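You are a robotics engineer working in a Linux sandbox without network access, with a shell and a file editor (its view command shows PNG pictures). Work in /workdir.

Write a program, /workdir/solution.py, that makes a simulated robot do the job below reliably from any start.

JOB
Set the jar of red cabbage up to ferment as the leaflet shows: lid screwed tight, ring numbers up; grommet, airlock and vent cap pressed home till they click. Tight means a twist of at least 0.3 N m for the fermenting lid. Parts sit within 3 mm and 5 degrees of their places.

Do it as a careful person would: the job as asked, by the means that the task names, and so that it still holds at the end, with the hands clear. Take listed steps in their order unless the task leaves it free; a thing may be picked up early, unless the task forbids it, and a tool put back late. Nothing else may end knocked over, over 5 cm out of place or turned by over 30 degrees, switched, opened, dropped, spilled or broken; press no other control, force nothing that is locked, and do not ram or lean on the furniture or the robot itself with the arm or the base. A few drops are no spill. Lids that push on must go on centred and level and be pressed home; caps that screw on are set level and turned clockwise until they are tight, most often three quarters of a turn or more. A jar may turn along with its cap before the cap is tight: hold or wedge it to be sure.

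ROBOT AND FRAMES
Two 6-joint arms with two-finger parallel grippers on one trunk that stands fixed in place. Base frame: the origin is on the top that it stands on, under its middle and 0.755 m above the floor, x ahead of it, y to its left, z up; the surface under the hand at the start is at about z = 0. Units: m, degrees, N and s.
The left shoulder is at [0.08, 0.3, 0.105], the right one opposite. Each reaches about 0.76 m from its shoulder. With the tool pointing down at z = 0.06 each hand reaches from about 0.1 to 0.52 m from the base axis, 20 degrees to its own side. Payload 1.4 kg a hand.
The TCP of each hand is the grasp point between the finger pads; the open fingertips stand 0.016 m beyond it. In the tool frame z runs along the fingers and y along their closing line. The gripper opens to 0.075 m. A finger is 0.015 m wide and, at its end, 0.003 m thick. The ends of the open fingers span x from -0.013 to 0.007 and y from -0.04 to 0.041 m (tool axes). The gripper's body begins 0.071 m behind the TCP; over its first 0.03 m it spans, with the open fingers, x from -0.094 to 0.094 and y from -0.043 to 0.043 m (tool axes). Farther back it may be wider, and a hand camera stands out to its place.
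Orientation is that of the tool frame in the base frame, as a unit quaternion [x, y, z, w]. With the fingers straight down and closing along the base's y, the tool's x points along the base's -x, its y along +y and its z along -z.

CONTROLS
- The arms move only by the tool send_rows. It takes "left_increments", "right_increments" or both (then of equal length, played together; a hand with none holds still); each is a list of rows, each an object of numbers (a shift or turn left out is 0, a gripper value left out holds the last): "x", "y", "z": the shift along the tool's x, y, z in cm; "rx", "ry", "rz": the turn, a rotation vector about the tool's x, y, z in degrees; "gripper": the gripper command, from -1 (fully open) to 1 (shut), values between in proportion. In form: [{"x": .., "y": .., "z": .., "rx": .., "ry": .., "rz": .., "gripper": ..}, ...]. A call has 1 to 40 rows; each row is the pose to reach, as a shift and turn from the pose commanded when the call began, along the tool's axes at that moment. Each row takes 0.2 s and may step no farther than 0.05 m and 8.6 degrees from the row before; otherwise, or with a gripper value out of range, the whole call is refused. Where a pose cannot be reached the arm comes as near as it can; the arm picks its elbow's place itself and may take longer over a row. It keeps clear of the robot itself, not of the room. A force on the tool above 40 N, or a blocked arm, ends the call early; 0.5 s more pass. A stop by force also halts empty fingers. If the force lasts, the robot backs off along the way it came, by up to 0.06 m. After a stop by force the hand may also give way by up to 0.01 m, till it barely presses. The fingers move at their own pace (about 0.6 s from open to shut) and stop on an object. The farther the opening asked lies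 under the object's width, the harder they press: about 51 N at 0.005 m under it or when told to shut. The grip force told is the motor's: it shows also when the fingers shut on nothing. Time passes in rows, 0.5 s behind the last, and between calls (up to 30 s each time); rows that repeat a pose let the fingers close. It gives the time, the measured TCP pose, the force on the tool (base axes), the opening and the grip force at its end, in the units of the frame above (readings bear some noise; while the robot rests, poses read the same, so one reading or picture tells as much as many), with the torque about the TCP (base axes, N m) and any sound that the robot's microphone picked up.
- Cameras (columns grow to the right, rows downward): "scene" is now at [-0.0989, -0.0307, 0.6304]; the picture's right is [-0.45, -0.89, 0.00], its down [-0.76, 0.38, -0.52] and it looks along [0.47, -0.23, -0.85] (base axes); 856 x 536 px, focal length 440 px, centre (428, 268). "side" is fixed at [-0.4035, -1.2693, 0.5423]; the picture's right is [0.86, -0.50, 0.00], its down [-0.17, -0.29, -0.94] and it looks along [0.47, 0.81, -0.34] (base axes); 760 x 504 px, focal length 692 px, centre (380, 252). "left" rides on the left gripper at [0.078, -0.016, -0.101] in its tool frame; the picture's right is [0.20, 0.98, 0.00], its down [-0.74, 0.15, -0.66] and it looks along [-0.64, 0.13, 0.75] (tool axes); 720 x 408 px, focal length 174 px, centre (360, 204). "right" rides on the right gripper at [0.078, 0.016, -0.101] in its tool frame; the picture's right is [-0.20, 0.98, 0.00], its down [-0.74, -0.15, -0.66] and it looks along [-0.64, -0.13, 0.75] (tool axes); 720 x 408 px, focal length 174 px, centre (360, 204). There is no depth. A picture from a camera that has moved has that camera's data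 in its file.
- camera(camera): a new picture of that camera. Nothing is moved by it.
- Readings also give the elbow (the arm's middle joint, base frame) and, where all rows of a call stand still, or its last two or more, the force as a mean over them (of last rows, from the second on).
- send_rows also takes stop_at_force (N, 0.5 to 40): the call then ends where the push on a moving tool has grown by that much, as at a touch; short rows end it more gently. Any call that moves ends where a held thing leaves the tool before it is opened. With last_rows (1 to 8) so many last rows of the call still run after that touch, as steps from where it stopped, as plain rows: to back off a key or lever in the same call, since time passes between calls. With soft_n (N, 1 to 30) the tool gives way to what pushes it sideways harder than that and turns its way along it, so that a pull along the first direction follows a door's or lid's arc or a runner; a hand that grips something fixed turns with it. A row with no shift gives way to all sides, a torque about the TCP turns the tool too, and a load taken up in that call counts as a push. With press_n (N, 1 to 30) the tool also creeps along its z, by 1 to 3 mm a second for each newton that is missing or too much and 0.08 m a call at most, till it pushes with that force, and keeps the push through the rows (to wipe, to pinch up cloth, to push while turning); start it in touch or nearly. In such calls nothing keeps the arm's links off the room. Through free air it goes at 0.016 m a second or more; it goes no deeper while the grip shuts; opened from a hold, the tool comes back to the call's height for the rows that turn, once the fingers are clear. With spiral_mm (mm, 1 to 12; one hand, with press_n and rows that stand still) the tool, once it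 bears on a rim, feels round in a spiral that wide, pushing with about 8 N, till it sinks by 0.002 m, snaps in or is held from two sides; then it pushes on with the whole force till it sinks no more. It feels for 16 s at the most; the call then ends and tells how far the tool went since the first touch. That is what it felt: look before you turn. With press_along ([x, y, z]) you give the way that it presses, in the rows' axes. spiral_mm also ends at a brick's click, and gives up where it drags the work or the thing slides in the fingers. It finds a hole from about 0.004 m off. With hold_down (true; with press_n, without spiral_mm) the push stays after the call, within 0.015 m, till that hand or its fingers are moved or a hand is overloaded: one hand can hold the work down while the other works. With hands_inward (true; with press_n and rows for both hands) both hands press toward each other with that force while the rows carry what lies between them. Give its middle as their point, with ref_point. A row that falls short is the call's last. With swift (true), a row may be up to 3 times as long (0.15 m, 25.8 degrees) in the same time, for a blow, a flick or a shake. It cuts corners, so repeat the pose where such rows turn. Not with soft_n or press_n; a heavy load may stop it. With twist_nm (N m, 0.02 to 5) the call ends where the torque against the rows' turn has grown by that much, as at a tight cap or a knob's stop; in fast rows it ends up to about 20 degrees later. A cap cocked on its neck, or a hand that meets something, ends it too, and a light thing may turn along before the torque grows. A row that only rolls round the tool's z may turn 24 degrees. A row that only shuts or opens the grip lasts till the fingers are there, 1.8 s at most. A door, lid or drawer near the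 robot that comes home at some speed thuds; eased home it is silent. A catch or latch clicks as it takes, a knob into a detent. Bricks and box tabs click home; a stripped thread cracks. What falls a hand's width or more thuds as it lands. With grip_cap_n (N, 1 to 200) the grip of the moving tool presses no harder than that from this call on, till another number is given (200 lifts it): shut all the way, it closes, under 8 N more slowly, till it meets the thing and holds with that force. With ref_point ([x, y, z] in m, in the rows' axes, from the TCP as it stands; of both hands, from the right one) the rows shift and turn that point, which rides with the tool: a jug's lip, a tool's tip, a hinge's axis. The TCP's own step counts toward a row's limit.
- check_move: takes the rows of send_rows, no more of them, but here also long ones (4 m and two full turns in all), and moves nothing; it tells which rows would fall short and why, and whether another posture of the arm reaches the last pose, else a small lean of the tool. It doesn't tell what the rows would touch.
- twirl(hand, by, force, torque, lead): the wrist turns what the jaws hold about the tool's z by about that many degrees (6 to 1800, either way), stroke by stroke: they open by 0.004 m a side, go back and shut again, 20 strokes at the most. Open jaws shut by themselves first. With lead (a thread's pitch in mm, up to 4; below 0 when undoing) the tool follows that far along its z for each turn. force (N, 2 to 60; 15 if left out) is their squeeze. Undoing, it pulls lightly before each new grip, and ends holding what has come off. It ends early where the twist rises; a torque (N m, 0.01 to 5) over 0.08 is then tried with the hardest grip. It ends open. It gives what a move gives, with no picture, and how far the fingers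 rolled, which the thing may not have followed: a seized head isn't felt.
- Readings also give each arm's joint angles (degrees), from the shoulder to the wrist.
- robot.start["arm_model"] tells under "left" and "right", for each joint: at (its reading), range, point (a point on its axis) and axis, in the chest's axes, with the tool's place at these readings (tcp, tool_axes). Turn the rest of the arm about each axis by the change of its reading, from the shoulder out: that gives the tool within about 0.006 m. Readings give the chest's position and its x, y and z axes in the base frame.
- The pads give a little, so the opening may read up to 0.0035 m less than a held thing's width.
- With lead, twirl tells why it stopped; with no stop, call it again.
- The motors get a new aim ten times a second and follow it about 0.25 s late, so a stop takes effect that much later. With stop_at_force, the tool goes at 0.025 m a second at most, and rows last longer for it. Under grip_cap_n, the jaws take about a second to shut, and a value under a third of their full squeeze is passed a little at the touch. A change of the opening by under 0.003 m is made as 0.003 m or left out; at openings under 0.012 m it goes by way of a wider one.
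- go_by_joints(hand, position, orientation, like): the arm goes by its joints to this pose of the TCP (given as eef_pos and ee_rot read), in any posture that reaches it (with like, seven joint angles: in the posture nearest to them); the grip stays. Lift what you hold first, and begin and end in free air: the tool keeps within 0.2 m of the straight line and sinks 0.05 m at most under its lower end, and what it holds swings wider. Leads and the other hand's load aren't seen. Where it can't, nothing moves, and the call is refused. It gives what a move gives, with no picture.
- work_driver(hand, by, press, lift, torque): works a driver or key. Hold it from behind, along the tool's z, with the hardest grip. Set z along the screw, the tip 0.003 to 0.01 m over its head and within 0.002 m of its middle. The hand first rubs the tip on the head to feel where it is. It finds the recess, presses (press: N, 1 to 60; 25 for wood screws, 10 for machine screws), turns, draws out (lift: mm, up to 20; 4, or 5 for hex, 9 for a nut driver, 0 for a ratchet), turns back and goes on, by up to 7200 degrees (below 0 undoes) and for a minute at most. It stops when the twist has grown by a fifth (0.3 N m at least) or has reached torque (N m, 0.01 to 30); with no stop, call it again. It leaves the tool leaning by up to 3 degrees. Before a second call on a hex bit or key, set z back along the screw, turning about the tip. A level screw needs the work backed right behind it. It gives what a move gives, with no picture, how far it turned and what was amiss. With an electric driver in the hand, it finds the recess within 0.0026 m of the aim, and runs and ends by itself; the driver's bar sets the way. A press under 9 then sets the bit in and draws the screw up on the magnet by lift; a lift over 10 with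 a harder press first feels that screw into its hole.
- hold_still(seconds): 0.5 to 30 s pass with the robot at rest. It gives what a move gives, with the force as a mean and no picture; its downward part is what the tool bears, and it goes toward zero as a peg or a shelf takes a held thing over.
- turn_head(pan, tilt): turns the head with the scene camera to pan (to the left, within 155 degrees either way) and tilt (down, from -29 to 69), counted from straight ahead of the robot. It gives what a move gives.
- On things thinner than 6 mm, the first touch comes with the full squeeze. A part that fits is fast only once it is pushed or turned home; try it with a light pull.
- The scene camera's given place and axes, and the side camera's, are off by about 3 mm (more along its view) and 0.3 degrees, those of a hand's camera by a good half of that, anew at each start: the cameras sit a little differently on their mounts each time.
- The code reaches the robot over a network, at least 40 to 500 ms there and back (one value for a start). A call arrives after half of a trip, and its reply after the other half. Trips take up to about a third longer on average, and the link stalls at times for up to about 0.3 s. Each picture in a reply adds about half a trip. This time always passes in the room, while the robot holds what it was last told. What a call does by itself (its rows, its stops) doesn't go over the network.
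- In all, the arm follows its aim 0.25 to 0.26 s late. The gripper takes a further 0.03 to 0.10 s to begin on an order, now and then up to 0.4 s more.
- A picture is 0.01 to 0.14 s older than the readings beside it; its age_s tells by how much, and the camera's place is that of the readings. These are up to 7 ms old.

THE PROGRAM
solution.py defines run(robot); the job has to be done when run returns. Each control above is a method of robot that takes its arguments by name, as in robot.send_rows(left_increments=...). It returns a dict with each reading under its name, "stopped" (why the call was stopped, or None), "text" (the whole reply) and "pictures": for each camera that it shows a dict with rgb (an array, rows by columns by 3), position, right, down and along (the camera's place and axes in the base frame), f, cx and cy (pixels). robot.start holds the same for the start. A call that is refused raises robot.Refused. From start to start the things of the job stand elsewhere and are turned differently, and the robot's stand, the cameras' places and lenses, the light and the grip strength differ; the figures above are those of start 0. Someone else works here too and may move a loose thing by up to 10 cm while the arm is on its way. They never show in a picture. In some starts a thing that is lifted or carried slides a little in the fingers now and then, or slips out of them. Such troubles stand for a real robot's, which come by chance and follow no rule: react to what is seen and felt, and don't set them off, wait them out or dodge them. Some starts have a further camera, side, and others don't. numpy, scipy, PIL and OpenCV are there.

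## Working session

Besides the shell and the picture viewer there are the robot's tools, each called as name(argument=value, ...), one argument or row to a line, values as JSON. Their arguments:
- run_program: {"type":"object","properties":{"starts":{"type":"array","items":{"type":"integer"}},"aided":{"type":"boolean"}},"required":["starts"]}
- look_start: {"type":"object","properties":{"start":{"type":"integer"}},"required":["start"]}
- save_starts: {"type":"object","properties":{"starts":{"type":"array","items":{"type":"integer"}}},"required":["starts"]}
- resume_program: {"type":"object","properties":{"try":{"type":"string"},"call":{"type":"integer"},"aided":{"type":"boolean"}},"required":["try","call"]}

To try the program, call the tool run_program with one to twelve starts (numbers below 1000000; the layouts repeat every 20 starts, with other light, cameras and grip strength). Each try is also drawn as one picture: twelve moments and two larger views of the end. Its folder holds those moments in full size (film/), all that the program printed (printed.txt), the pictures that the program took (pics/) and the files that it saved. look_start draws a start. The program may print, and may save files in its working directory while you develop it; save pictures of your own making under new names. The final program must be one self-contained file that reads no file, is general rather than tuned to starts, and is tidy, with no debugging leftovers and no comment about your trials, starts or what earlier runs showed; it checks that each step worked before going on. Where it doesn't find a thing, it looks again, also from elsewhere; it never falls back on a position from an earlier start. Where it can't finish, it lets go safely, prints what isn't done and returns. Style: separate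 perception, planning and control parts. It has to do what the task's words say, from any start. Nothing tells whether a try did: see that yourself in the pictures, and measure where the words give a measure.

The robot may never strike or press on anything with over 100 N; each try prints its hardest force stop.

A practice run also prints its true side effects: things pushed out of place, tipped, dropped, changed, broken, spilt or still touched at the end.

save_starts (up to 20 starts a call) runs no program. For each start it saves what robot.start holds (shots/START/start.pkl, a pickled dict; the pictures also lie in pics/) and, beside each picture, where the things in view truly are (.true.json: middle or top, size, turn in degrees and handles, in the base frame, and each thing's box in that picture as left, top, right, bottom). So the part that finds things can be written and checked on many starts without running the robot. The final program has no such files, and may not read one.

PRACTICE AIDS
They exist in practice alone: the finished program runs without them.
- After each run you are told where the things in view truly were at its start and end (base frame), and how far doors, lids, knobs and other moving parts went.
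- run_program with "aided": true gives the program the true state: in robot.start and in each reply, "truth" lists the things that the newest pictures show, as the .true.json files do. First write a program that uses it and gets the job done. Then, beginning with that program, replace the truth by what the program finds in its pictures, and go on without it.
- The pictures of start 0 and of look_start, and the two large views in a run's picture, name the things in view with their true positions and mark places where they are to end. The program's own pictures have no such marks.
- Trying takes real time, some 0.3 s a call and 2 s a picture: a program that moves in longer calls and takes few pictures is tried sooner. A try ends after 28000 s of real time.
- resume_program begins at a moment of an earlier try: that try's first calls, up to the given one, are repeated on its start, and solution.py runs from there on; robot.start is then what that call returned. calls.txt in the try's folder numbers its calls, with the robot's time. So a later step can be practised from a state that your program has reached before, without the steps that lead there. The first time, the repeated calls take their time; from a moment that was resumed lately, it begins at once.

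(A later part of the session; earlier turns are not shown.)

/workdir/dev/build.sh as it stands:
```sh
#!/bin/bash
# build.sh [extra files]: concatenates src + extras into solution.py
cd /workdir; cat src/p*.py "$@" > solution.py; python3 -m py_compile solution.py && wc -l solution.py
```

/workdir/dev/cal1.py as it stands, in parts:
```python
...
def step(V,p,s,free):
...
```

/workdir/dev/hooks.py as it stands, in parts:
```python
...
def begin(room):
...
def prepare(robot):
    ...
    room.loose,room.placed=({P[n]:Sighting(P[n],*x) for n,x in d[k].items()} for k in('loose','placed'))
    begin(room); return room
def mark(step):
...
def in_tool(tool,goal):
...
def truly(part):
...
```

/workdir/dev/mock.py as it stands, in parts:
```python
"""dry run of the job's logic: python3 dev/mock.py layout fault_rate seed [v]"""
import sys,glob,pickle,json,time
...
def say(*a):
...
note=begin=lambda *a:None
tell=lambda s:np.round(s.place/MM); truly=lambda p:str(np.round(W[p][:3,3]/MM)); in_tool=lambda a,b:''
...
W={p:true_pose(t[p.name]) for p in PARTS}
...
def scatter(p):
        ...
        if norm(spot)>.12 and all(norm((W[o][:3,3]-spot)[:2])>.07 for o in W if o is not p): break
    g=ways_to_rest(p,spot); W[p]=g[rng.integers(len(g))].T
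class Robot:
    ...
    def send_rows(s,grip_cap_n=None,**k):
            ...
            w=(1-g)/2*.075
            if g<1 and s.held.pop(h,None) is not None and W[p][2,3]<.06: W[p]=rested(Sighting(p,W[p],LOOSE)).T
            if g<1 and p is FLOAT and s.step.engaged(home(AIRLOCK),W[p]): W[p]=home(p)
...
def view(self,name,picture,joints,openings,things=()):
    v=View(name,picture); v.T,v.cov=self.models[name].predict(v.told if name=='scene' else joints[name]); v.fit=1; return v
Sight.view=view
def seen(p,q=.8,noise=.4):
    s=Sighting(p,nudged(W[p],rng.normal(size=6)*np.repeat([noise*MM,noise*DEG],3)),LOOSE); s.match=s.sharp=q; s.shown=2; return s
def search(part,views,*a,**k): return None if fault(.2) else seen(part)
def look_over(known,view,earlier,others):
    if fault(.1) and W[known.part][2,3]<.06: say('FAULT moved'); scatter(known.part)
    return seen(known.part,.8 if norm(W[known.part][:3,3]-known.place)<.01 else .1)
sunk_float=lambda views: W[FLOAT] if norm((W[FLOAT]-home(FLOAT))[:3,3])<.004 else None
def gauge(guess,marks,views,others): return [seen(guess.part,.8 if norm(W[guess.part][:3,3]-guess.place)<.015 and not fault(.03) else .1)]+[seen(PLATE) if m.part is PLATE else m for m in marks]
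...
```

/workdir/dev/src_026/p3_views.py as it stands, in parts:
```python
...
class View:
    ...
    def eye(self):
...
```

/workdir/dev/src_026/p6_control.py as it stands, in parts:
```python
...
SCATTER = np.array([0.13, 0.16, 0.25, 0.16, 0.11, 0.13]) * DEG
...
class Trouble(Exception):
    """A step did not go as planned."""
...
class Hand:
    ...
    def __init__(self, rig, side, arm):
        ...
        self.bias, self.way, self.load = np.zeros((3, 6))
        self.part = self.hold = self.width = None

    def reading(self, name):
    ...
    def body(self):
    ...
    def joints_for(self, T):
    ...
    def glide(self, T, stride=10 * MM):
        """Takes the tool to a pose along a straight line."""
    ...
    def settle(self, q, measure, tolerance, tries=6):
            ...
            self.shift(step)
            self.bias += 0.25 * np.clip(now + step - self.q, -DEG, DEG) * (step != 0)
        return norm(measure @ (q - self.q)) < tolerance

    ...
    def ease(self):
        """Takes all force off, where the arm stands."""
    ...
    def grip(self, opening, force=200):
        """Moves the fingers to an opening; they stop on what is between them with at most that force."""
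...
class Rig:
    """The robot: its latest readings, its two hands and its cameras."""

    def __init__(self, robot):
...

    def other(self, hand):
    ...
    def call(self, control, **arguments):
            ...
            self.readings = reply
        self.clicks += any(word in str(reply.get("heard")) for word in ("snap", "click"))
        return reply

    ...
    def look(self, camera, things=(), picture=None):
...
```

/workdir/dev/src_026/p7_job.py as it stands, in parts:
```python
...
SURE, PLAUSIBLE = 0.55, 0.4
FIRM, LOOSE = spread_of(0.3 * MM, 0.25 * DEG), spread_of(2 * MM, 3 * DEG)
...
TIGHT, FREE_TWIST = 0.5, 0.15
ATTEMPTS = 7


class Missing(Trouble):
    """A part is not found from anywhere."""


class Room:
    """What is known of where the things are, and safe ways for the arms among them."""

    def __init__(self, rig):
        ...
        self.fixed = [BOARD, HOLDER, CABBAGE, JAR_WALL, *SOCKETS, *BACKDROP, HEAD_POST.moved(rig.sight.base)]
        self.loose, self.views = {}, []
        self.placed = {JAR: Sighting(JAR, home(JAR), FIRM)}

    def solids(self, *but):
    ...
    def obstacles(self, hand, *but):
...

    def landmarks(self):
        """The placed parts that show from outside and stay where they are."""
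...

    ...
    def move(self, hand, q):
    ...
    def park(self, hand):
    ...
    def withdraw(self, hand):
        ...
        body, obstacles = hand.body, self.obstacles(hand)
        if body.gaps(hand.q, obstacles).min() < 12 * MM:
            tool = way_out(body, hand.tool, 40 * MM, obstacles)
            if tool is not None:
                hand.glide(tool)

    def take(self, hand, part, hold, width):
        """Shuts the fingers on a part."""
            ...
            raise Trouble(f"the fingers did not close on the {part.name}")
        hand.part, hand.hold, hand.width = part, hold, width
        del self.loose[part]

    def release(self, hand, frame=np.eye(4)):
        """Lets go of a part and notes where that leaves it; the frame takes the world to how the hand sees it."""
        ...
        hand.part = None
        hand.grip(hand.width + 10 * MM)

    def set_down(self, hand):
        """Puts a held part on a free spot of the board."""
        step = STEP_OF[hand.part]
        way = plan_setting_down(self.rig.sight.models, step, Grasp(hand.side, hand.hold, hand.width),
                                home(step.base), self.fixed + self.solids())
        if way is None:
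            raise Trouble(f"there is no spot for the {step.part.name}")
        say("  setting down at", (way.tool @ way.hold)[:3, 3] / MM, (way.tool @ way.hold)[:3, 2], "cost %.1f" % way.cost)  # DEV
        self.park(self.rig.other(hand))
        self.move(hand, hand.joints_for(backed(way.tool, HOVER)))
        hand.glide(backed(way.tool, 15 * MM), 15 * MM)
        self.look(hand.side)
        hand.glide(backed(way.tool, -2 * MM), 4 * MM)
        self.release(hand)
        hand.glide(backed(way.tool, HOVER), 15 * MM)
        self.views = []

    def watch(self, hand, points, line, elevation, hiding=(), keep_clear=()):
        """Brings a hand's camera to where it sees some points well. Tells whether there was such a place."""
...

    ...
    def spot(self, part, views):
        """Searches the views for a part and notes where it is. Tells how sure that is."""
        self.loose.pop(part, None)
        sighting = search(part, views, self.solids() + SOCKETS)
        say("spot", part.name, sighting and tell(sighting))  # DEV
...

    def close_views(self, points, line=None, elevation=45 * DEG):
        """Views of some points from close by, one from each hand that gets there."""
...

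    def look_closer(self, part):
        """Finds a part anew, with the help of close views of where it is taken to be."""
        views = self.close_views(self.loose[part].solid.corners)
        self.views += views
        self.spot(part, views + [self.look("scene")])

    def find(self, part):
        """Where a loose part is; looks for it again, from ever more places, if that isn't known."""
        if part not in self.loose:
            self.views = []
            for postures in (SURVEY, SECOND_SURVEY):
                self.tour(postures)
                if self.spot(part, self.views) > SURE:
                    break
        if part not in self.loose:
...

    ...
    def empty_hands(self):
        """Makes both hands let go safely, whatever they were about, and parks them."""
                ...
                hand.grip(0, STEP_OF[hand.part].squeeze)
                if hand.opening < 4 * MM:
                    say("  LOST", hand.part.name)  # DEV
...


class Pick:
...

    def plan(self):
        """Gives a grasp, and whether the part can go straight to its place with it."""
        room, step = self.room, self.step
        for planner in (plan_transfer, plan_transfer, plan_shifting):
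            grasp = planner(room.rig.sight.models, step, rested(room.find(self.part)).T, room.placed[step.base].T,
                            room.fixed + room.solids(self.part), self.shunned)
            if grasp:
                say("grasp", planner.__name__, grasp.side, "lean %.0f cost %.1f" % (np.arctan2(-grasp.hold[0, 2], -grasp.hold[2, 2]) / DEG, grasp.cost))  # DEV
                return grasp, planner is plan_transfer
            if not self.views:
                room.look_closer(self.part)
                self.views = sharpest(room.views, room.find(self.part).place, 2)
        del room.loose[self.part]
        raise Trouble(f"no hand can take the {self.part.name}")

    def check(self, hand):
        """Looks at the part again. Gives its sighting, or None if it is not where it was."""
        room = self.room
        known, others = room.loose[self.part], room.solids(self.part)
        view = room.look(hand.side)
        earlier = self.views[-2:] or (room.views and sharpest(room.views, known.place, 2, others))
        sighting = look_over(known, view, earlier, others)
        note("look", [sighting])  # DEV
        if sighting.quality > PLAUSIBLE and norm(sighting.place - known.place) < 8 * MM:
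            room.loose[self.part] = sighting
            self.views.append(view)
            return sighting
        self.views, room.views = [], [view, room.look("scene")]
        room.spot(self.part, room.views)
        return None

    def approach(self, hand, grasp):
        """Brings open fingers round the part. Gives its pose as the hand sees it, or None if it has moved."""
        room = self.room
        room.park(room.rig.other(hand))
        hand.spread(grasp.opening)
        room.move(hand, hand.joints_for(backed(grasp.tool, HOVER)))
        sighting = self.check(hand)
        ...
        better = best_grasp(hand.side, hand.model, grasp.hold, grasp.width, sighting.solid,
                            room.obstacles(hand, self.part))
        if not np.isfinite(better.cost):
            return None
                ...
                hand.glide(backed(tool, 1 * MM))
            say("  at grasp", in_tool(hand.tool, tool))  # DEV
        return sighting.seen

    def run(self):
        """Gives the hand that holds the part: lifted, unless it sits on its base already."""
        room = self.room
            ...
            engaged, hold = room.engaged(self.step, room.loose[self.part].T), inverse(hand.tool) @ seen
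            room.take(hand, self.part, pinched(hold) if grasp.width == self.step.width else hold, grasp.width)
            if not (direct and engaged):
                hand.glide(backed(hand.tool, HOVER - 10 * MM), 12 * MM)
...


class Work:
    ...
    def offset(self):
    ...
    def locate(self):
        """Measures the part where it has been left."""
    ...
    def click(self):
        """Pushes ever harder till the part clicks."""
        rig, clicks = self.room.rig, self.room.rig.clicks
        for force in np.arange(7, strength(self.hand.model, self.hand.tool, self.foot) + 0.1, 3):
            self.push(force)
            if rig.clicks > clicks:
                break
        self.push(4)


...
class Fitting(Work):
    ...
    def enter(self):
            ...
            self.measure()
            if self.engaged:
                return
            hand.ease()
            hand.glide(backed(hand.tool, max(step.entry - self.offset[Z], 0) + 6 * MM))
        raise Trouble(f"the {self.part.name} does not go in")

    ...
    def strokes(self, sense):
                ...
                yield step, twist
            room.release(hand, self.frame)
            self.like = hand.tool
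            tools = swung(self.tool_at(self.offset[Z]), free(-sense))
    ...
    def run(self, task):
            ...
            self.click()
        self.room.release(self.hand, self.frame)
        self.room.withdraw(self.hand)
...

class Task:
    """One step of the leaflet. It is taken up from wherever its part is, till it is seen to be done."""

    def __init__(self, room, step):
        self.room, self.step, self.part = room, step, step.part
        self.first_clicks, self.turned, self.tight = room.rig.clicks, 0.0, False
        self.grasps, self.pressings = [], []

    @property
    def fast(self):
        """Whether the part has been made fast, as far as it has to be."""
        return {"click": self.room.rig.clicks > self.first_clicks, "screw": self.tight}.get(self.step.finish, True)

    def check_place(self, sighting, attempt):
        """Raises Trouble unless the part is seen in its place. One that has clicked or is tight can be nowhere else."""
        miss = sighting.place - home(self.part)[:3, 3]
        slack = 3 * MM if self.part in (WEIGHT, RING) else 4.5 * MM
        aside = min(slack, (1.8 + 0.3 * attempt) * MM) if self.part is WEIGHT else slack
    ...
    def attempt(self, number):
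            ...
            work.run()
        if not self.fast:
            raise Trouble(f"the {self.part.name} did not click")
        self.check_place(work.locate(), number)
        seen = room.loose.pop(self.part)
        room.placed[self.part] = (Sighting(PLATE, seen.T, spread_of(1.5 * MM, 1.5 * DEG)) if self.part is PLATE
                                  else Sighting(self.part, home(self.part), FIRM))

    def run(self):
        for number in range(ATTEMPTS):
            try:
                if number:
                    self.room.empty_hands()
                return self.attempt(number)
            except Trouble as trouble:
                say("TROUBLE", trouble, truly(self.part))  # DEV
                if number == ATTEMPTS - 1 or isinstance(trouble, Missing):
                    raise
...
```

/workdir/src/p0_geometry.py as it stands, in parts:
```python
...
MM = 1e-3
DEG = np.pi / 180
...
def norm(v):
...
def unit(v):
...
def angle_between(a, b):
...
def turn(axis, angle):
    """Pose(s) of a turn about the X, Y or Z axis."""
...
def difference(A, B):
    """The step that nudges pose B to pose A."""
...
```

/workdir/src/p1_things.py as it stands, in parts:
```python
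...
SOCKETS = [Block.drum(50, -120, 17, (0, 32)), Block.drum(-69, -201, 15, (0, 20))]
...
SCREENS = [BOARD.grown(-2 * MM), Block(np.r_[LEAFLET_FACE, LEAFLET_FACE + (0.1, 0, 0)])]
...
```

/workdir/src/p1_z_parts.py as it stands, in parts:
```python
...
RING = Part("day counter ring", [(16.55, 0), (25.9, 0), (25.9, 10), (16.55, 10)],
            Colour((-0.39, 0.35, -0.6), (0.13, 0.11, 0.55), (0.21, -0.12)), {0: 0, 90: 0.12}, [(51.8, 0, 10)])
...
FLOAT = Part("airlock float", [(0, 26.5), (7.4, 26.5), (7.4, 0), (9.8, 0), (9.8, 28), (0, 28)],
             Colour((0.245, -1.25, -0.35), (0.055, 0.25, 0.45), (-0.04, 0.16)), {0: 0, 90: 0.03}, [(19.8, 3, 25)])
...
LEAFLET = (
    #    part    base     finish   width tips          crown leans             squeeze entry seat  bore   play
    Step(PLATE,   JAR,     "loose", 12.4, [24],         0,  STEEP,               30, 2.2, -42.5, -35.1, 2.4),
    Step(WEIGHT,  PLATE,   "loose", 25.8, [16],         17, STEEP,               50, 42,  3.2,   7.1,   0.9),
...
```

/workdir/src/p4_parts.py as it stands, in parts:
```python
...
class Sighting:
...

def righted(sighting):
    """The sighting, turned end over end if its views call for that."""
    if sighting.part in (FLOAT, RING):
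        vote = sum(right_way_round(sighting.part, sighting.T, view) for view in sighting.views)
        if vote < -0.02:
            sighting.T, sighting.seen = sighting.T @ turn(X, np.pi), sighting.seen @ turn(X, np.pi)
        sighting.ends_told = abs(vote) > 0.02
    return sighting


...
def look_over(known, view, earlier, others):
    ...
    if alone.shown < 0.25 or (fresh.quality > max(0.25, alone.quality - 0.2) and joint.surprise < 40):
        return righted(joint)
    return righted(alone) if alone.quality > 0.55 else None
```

```bash
cd /workdir && python3 - <<'EOF'
import re
def sub(path, old, new, n=1):
    s=open(path).read(); assert s.count(old)>=1, (path, old[:60]); assert n==0 or s.count(old)==n, (path, old[:60], s.count(old)); open(path,'w').write(s.replace(old,new))
P6,P7,P4='src/p6_control.py','src/p7_job.py','src/p4_parts.py'
# ---- control
sub(P6,"""            self.bias += 0.25 * np.clip(now + step - self.q, -DEG, DEG) * (step != 0)
""","""            miss = np.clip(now + step - self.q, -DEG, DEG) * (step != 0)
            self.bias += 0.65 * miss - 0.4 * np.clip(miss, -1.5 * SCATTER, 1.5 * SCATTER)
""")
sub(P6,"""        self.part = self.hold = self.width = None
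""","""        self.part = self.hold = self.width = self.taken_at = None
""")
sub(P6,'''    """The robot: its latest readings, its two hands and its cameras."""
''','''    """The robot: its latest readings, its two hands, its cameras, and how many fits it has heard
    click home and not pop out again."""
''')
sub(P6,"""        self.clicks += any(word in str(reply.get("heard")) for word in ("snap", "click"))
""","""        heard = str(reply.get("heard"))
        self.clicks += heard.count("snap") + heard.count("click") - heard.count("pop")
""")
# ---- perception: keep the ends that were told earlier
sub(P4,'''def righted(sighting):
    """The sighting, turned end over end if its views call for that."""
    if sighting.part in (FLOAT, RING):
        vote = sum(right_way_round(sighting.part, sighting.T, view) for view in sighting.views)
        if vote < -0.02:
            sighting.T, sighting.seen = sighting.T @ turn(X, np.pi), sighting.seen @ turn(X, np.pi)
        sighting.ends_told = abs(vote) > 0.02
    return sighting
''','''def righted(sighting, known=None):
    """The sighting, turned end over end if its views, or else an earlier sighting, call for that."""
    if sighting.part in (FLOAT, RING):
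        vote = sum(right_way_round(sighting.part, sighting.T, view) for view in sighting.views)
        if known and known.ends_told:
            vote += 0.04 * sighting.axis @ known.axis
        if vote < -0.02:
            sighting.T, sighting.seen = sighting.T @ turn(X, np.pi), sighting.seen @ turn(X, np.pi)
        sighting.ends_told = abs(vote) > 0.02
    return sighting
''')
sub(P4,"""        return righted(joint)
    return righted(alone) if alone.quality > 0.55 else None""","""        return righted(joint, known)
    return righted(alone, known) if alone.quality > 0.55 else None""")
# ---- job
sub(P7,"""        self.loose, self.views = {}, []
""","""        self.loose, self.views, self.clicks_due = {}, [], 0
""")
sub(P7,'''    def landmarks(self):''','''    def screens(self, part):
        """What may hide a loose part from the cameras."""
        return self.solids(part) + SOCKETS + SCREENS

    def planner(self, step, shunned=()):
        return Planner(self.rig.sight.models, step, self.placed[step.base].T, self.fixed + self.solids(step.part), shunned)

    def landmarks(self):''')
sub(P7,"""        if body.gaps(hand.q, obstacles).min() < 12 * MM:
            tool = way_out(body, hand.tool, 40 * MM, obstacles)
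            if tool is not None:
                hand.glide(tool)
""","""        for needed, distance in ((15 * MM, 40 * MM), (15 * MM, 25 * MM), (10 * MM, 25 * MM)):
            close = body.gaps(hand.q, obstacles)[0, :len(obstacles)].min() < needed
            tool = way_out(body, hand.tool, distance, obstacles) if close else None
            if tool is not None:
                hand.glide(tool)
""")
sub(P7,"""        hand.part, hand.hold, hand.width = part, hold, width
        del self.loose[part]

    def release(self, hand, frame=np.eye(4)):""","""        hand.part, hand.hold, hand.width, hand.taken_at = part, hold, width, hand.tool
        del self.loose[part]

    def release(self, hand, spare=10 * MM, frame=np.eye(4)):""")
sub(P7,"""        hand.grip(hand.width + 10 * MM)

    def set_down""","""        hand.grip(hand.width + spare)

    def set_down""")
a=open(P7).read(); i=a.index("    def set_down"); j=a.index("    def watch(")
a=a[:i]+'''    def set_down(self, hand):
        """Puts a held part on a free spot of the board or, if there is none for it, back where it was."""
        way = self.planner(STEP_OF[hand.part]).setting_down(Grasp(hand.side, hand.hold, hand.width))
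        tool, spare = (way.tool, way.opening - way.width) if way else (hand.taken_at, 10 * MM)
        say("  setting down at", (tool @ hand.hold)[:3, 3] / MM, (tool @ hand.hold)[:3, 2], "cost", way and way.cost)  # DEV
        self.park(self.rig.other(hand))
        self.move(hand, hand.joints_for(backed(tool, HOVER)))
        hand.glide(backed(tool, 15 * MM), 15 * MM)
        self.look(hand.side)
        hand.glide(backed(tool, -2 * MM), 4 * MM)
        self.release(hand, spare)
        hand.glide(backed(tool, HOVER), 15 * MM)
        self.views = []

'''+a[j:]
i=a.index("    def look_closer"); j=a.index("    def find(")
a=a[:i]+'''    def look_closer(self, part):
        """Finds a part anew, with the help of close views of where it is taken to be. A float that
        lies on its side is looked at from an end."""
        known, others = self.loose[part], self.screens(part)
        endwise = (unit(known.axis * (1, 1, 0)), 35 * DEG) if part is FLOAT and abs(known.axis[Z]) < 0.5 else ()
        earlier = sharpest(self.views, known.place, 2, others) if self.views else []
        views = self.close_views(known.solid.corners, *endwise) + [self.look("scene")]
        self.views += views
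        sighting = self.loose[part] = examine(part, views + earlier, known.place, others)
        say("closer", len(views), tell(sighting), sighting.ends_told)  # DEV
        if sighting.quality < SURE:
            self.spot(part, views)

'''+a[j:]
i=a.index("    def plan(self):"); j=a.index("    def approach(")
a=a[:i]+'''    def plan(self):
        """Gives a grasp, and whether the part can go straight to its place with it. Before any
        detour, and where its top is in doubt, the part is looked at from close by."""
        room, part = self.room, self.part
        known = room.find(part)
        doubtful = part in (FLOAT, RING) and not known.ends_told and known.axis[Z] < 0.5
        grasp = None if doubtful else room.planner(self.step, self.shunned).transfer(known.T)
        if grasp is None and len(self.views) < 2:
            room.look_closer(part)
            self.views = sharpest(room.views, room.find(part).place, 2, room.screens(part))
        plan = (grasp, True) if grasp else room.planner(self.step, self.shunned).plan(room.find(part).T)
        if plan is None:
            del room.loose[part]
            raise Trouble(f"no hand can take the {part.name}")
        say("grasp", "direct" if plan[1] else "SHIFT", plan[0].side, "lean %.0f width %.0f cost %.1f" % (np.arctan2(-plan[0].hold[0, 2], -plan[0].hold[2, 2]) / DEG, plan[0].width / MM, plan[0].cost))  # DEV
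        return plan

    def check(self, hand):
        """Looks at the part again. Gives its sighting, or None if it does not lie as it was thought to."""
        room = self.room
        known, others = room.loose[self.part], room.screens(self.part)
        view = room.look(hand.side)
        earlier = self.views[-2:] or (room.views and sharpest(room.views, known.place, 2, others))
        sighting = look_over(known, view, earlier, others)
        note("look", [sighting]) if sighting else say("  gone", view.n, truly(self.part))  # DEV
        found = sighting is not None and sighting.quality > PLAUSIBLE
        if found:
            room.loose[self.part] = sighting
            if norm(sighting.place - known.place) < 12 * MM and angle_between(sighting.axis, known.axis) < 20 * DEG:
                self.views.append(view)
                return sighting
        self.views, room.views = [], [view, room.look("scene")]
        if not found:
            room.spot(self.part, room.views)
        return None

'''+a[j:]
open(P7,'w').write(a)
sub(P7,"sighting = search(part, views, self.solids() + SOCKETS)","sighting = search(part, views, self.screens(part))")
sub(P7,"""                            room.obstacles(hand, self.part))
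        if not np.isfinite(better.cost):""","""                            room.obstacles(hand, self.part), CRAMPED)
        if not np.isfinite(better.cost):""")
sub(P7,"""            say("  at grasp", in_tool(hand.tool, tool))  # DEV
        return sighting.seen
""","""            say("  at grasp", in_tool(hand.tool, tool))  # DEV
        if norm(difference(hand.tool, tool)[:3]) > 4 * MM:
            raise Trouble(f"the fingers do not get round the {self.part.name}")
        return sighting.seen
""")
sub(P7,"""            room.take(hand, self.part, pinched(hold) if grasp.width == self.step.width else hold, grasp.width)
""","""            across_axis = np.allclose(pinched(grasp.hold), grasp.hold)
            room.take(hand, self.part, pinched(hold) if across_axis else hold, grasp.width)
""")
sub(P7,"if hand.opening < 4 * MM:","if hand.opening < 2.5 * MM:")
sub(P7,'''        """Pushes ever harder till the part clicks."""
        rig, clicks = self.room.rig, self.room.rig.clicks
        for force''','''        """Pushes ever harder till the part has clicked, and all under it that had come loose."""
        for force''')
sub(P7,"            if rig.clicks > clicks:\n","            if self.room.rig.clicks >= self.room.clicks_due:\n")
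sub(P7,"room.release(hand, self.frame)\n            self.like","room.release(hand, frame=self.frame)\n            self.like")
sub(P7,"self.room.release(self.hand, self.frame)","""self.room.release(self.hand, (10 if self.step.finish in ("loose", "screw") else 20) * MM, self.frame)""")
sub(P7,"""            if self.engaged:
                return
            hand.ease()""","""            if self.engaged:
                return
            if self.offset[Z] < step.seat - 6 * MM:
                break
            hand.ease()""")
a=open(P7).read(); i=a.index("class Task:"); j=a.index("    def check_place(")
a=a[:i]+'''class Task:
    """One step of the leaflet. It is taken up from wherever its part is, till it is seen to be done."""

    def __init__(self, room, step):
        self.room, self.step, self.part = room, step, step.part
        self.turned, self.tight = 0.0, False
        self.grasps, self.pressings = [], []
        if step.finish == "click":
            room.clicks_due = max(room.clicks_due, room.rig.clicks) + 1

    @property
    def fast(self):
        """Whether the part has been made fast, as far as it has to be."""
        clicked = self.room.rig.clicks >= self.room.clicks_due
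        return {"click": clicked, "screw": self.tight}.get(self.step.finish, True)

'''+a[j:]
open(P7,'w').write(a)
sub(P7,"""        if not self.fast:
            raise Trouble(f"the {self.part.name} did not click")
        self.check_place(work.locate(), number)
        seen""","""        self.check_place(work.locate(), number)
        if step is LEAFLET[-1]:
            room.empty_hands()
        if not self.fast and len(self.pressings) < MOST_PRESSINGS:
            raise Trouble(f"the {self.part.name} did not click")
        if not self.fast:
            print(f"The {self.part.name} is in its place and was pressed hard, but no click was heard.")
            room.clicks_due = room.rig.clicks
        seen""")
sub(P7,"ATTEMPTS = 7\n","ATTEMPTS, MOST_PRESSINGS = 8, 4\n")
sub(P7,"""            except Trouble as trouble:
                say("TROUBLE", trouble, truly(self.part))  # DEV
""","""            except SNAGS as trouble:
                say("TROUBLE", trouble, truly(self.part), "" if isinstance(trouble, Trouble) else __import__("traceback").format_exc())  # DEV
""")
sub(P7,"    except Trouble as trouble:\n        print(","    except SNAGS as trouble:\n        print(",2)
sub(P7,'''    """A part is not found from anywhere."""
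''','''    """A part is not found from anywhere."""


SNAGS = (Trouble, ArithmeticError, LookupError, ValueError, cv2.error)  # A fit or a plan can also break down.
''')
sub('dev/hooks.py',"    begin(room); return room","    rig.clicks=room.clicks_due=sum(s.finish=='click' and s.part in room.placed for s in LEAFLET)\n    begin(room); return room")
sub('dev/mock.py',"g=ways_to_rest(p,spot); W[p]=g[rng.integers(len(g))].T","g=ways_to_rest(p,spot); W[p]=g[rng.integers(len(g))][0]")
sub('dev/mock.py',"W[p]=rested(Sighting(p,W[p],LOOSE)).T","W[p]=settled(p,W[p])")
sub('dev/mock.py',"    return seen(known.part,.8 if norm(W[known.part][:3,3]-known.place)<.01 else .1)\n","    return seen(known.part) if norm(W[known.part][:3,3]-known.place)<.02 else None\ndef examine(part,views,spot,others): return seen(part,.8 if norm(W[part][:3,3]-spot)<.02 else .2)\n")
sub('dev/mock.py',"s.shown=2; return s","s.shown=2; s.ends_told=True; return s")
sub('dev/mock.py',"v.fit=1; return v","v.fit=1; v.n=0; return v")
EOF
grep -n "unit(np.asarray\|def seen" dev/mock.py; export OMP_NUM_THREADS=1 OPENBLAS_NUM_THREADS=1; (python3 dev/mock.py 5 0 1 | tail -20) & (python3 dev/mock.py 12 1 2 | tail -40); wait
```

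```text
92:def seen(p,q=.8,noise=.4):
== press plate calls 20
== stoneware weight calls 56
== fermenting lid calls 94
== day counter ring calls 209
  setting down at [-60. 140.  17.] [ 0. -0.  1.] cost 5.3208594827362035
== grommet calls 270
== airlock calls 323
== airlock float calls 366
== vent cap calls 410
END calls 462 [0.7 0.3 0.3 0.8 0.8 0.9 0.  0.3] turn 540 snapped 3 min gap 2
38 s
== press plate calls 20
== stoneware weight calls 57
FAULT moved
  setting down at [ 50. 260.  45.] [ 0.5 -0.9 -0. ] cost 47.45558619199045
  setting down at [ -70.  -130.    27.5] [-0.  0.  1.] cost 3.5148809553406855
== fermenting lid calls 137
== day counter ring calls 250
== grommet calls 287
== airlock calls 339
FAULT moved
== airlock float calls 386
== vent cap calls 420
FAULT moved
TROUBLE the vent cap is nowhere to be seen [ -70. -261.   31.] 
Not done: vent cap (the vent cap is nowhere to be seen)
END calls 467 [  0.2   0.2   0.2   0.8   0.4   0.7   0.  341.3] turn 536 snapped 2 min gap 3
86 s
```

```bash
cd /workdir && python3 - <<'EOF'
def sub(path, old, new, n=1):
    s=open(path).read(); assert s.count(old)==n, (path, old[:60], s.count(old)); open(path,'w').write(s.replace(old,new))
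P7='src/p7_job.py'
sub(P7,"""        way = self.planner(STEP_OF[hand.part]).setting_down(Grasp(hand.side, hand.hold, hand.width))
""","""        part = hand.part
        way = self.planner(STEP_OF[part]).setting_down(Grasp(hand.side, hand.hold, hand.width))
""")
sub(P7,"""        self.release(hand, spare)
        hand.glide""","""        self.release(hand, spare)
        self.loose[part] = Sighting(part, tool @ hand.hold, LOOSE)
        hand.glide""")
EOF
export OMP_NUM_THREADS=1 OPENBLAS_NUM_THREADS=1; (python3 dev/mock.py 16 1 5 | tail -20) & (python3 dev/mock.py 6 1.5 7 | tail -40); wait; dev/build.sh dev/hooks.py
```

```text
  setting down at [  0.  150.   29.6] [ 0.4  0.7 -0.6] cost 54.049604199373064
FAULT moved
  setting down at [ -0.  150.   29.6] [ 0.4  0.7 -0.6] cost 53.9964070669514
FAULT moved
FAULT moved
TROUBLE the press plate could not be approached [ 73. 144.  30.] 
FAULT slip
TROUBLE left the tool [-71. 224.  30.] 
  LOST press plate
  setting down at [ 10.  240.   29.6] [-0.4 -0.7 -0.6] cost 55.96617914653778
  setting down at [  0.  150.   29.6] [ 0.4  0.7 -0.6] cost 54.01207471842675
FAULT slip
TROUBLE left the tool [-39. 177.  30.] 
  setting down at [  0.  150.   29.6] [ 0.4  0.7 -0.6] cost 54.01207471842675
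  setting down at [  0.  150.   29.6] [ 0.4  0.7 -0.6] cost 54.866315976139454
FAULT slip
TROUBLE left the tool [  0. 205.  30.] 
  LOST press plate
  setting down at [  40.  -200.    29.6] [ 0.4 -0.7 -0.6] cost 54.434189744692176
FAULT slip
TROUBLE left the tool [ 25. 146.  30.] 
  LOST press plate
FAULT moved
  setting down at [  40.  -200.    29.6] [ 0.8  0.  -0.6] cost 54.37724645999577
FAULT moved
FAULT moved
FAULT moved
FAULT moved
  setting down at [-40.  200.   29.6] [ 0.7 -0.4 -0.6] cost 54.23166484041106
FAULT slide
TROUBLE the press plate could not be approached [-42. 201.  30.] 
FAULT moved
  setting down at [-40.  200.   29.6] [ 0.7 -0.4 -0.6] cost 54.336649151766835
  setting down at [-40.  200.   29.6] [ 0.7 -0.4 -0.6] cost 54.30980436365191
  setting down at [ 10.  240.   29.6] [ 0.4  0.7 -0.6] cost 54.38220082665972
FAULT stop
TROUBLE force [ 10. 240.  30.] 
Not done: press plate, stoneware weight, fermenting lid, day counter ring, grommet, airlock, airlock float, vent cap (force)
END calls 637 [254.1 207.9 343.9 299.9 226.  203.6 282.4 351.2] turn 0 snapped 0 min gap 2
283 s
== day counter ring calls 390
FAULT moved
  setting down at [ 60.  140.   37.9] [ 0.9 -0.5  0. ] cost 46.2981338135883
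  setting down at [ 60.  140.   37.9] [ 0.9 -0.5 -0. ] cost 46.27281173569211
FAULT slip
TROUBLE left the tool [ 41. 284.  38.] 
  LOST day counter ring
  setting down at [ 60.  140.   37.9] [ 0.9 -0.5  0. ] cost 46.273402717893894
  setting down at [-40.  200.   37.9] [ 0.9 -0.5  0. ] cost 46.41370258117053
  setting down at [ 60.  140.   37.9] [ 0.9 -0.5  0. ] cost 46.29590355505822
FAULT slip
TROUBLE left the tool [-99.  69.  17.] 
  LOST day counter ring
== grommet calls 596
FAULT moved
== airlock calls 655
== airlock float calls 725
== vent cap calls 756
END calls 826 [0.9 0.4 0.6 0.8 1.  1.  0.  0.3] turn 538 snapped 3 min gap 3
423 s
2861 solution.py
```

```bash
cd /workdir && export OMP_NUM_THREADS=1 OPENBLAS_NUM_THREADS=1; nohup nice -n 19 python3 dev/t46.py dropped 200 > dev/dropped1.txt 2>&1 &
```

```text
(no output)
```

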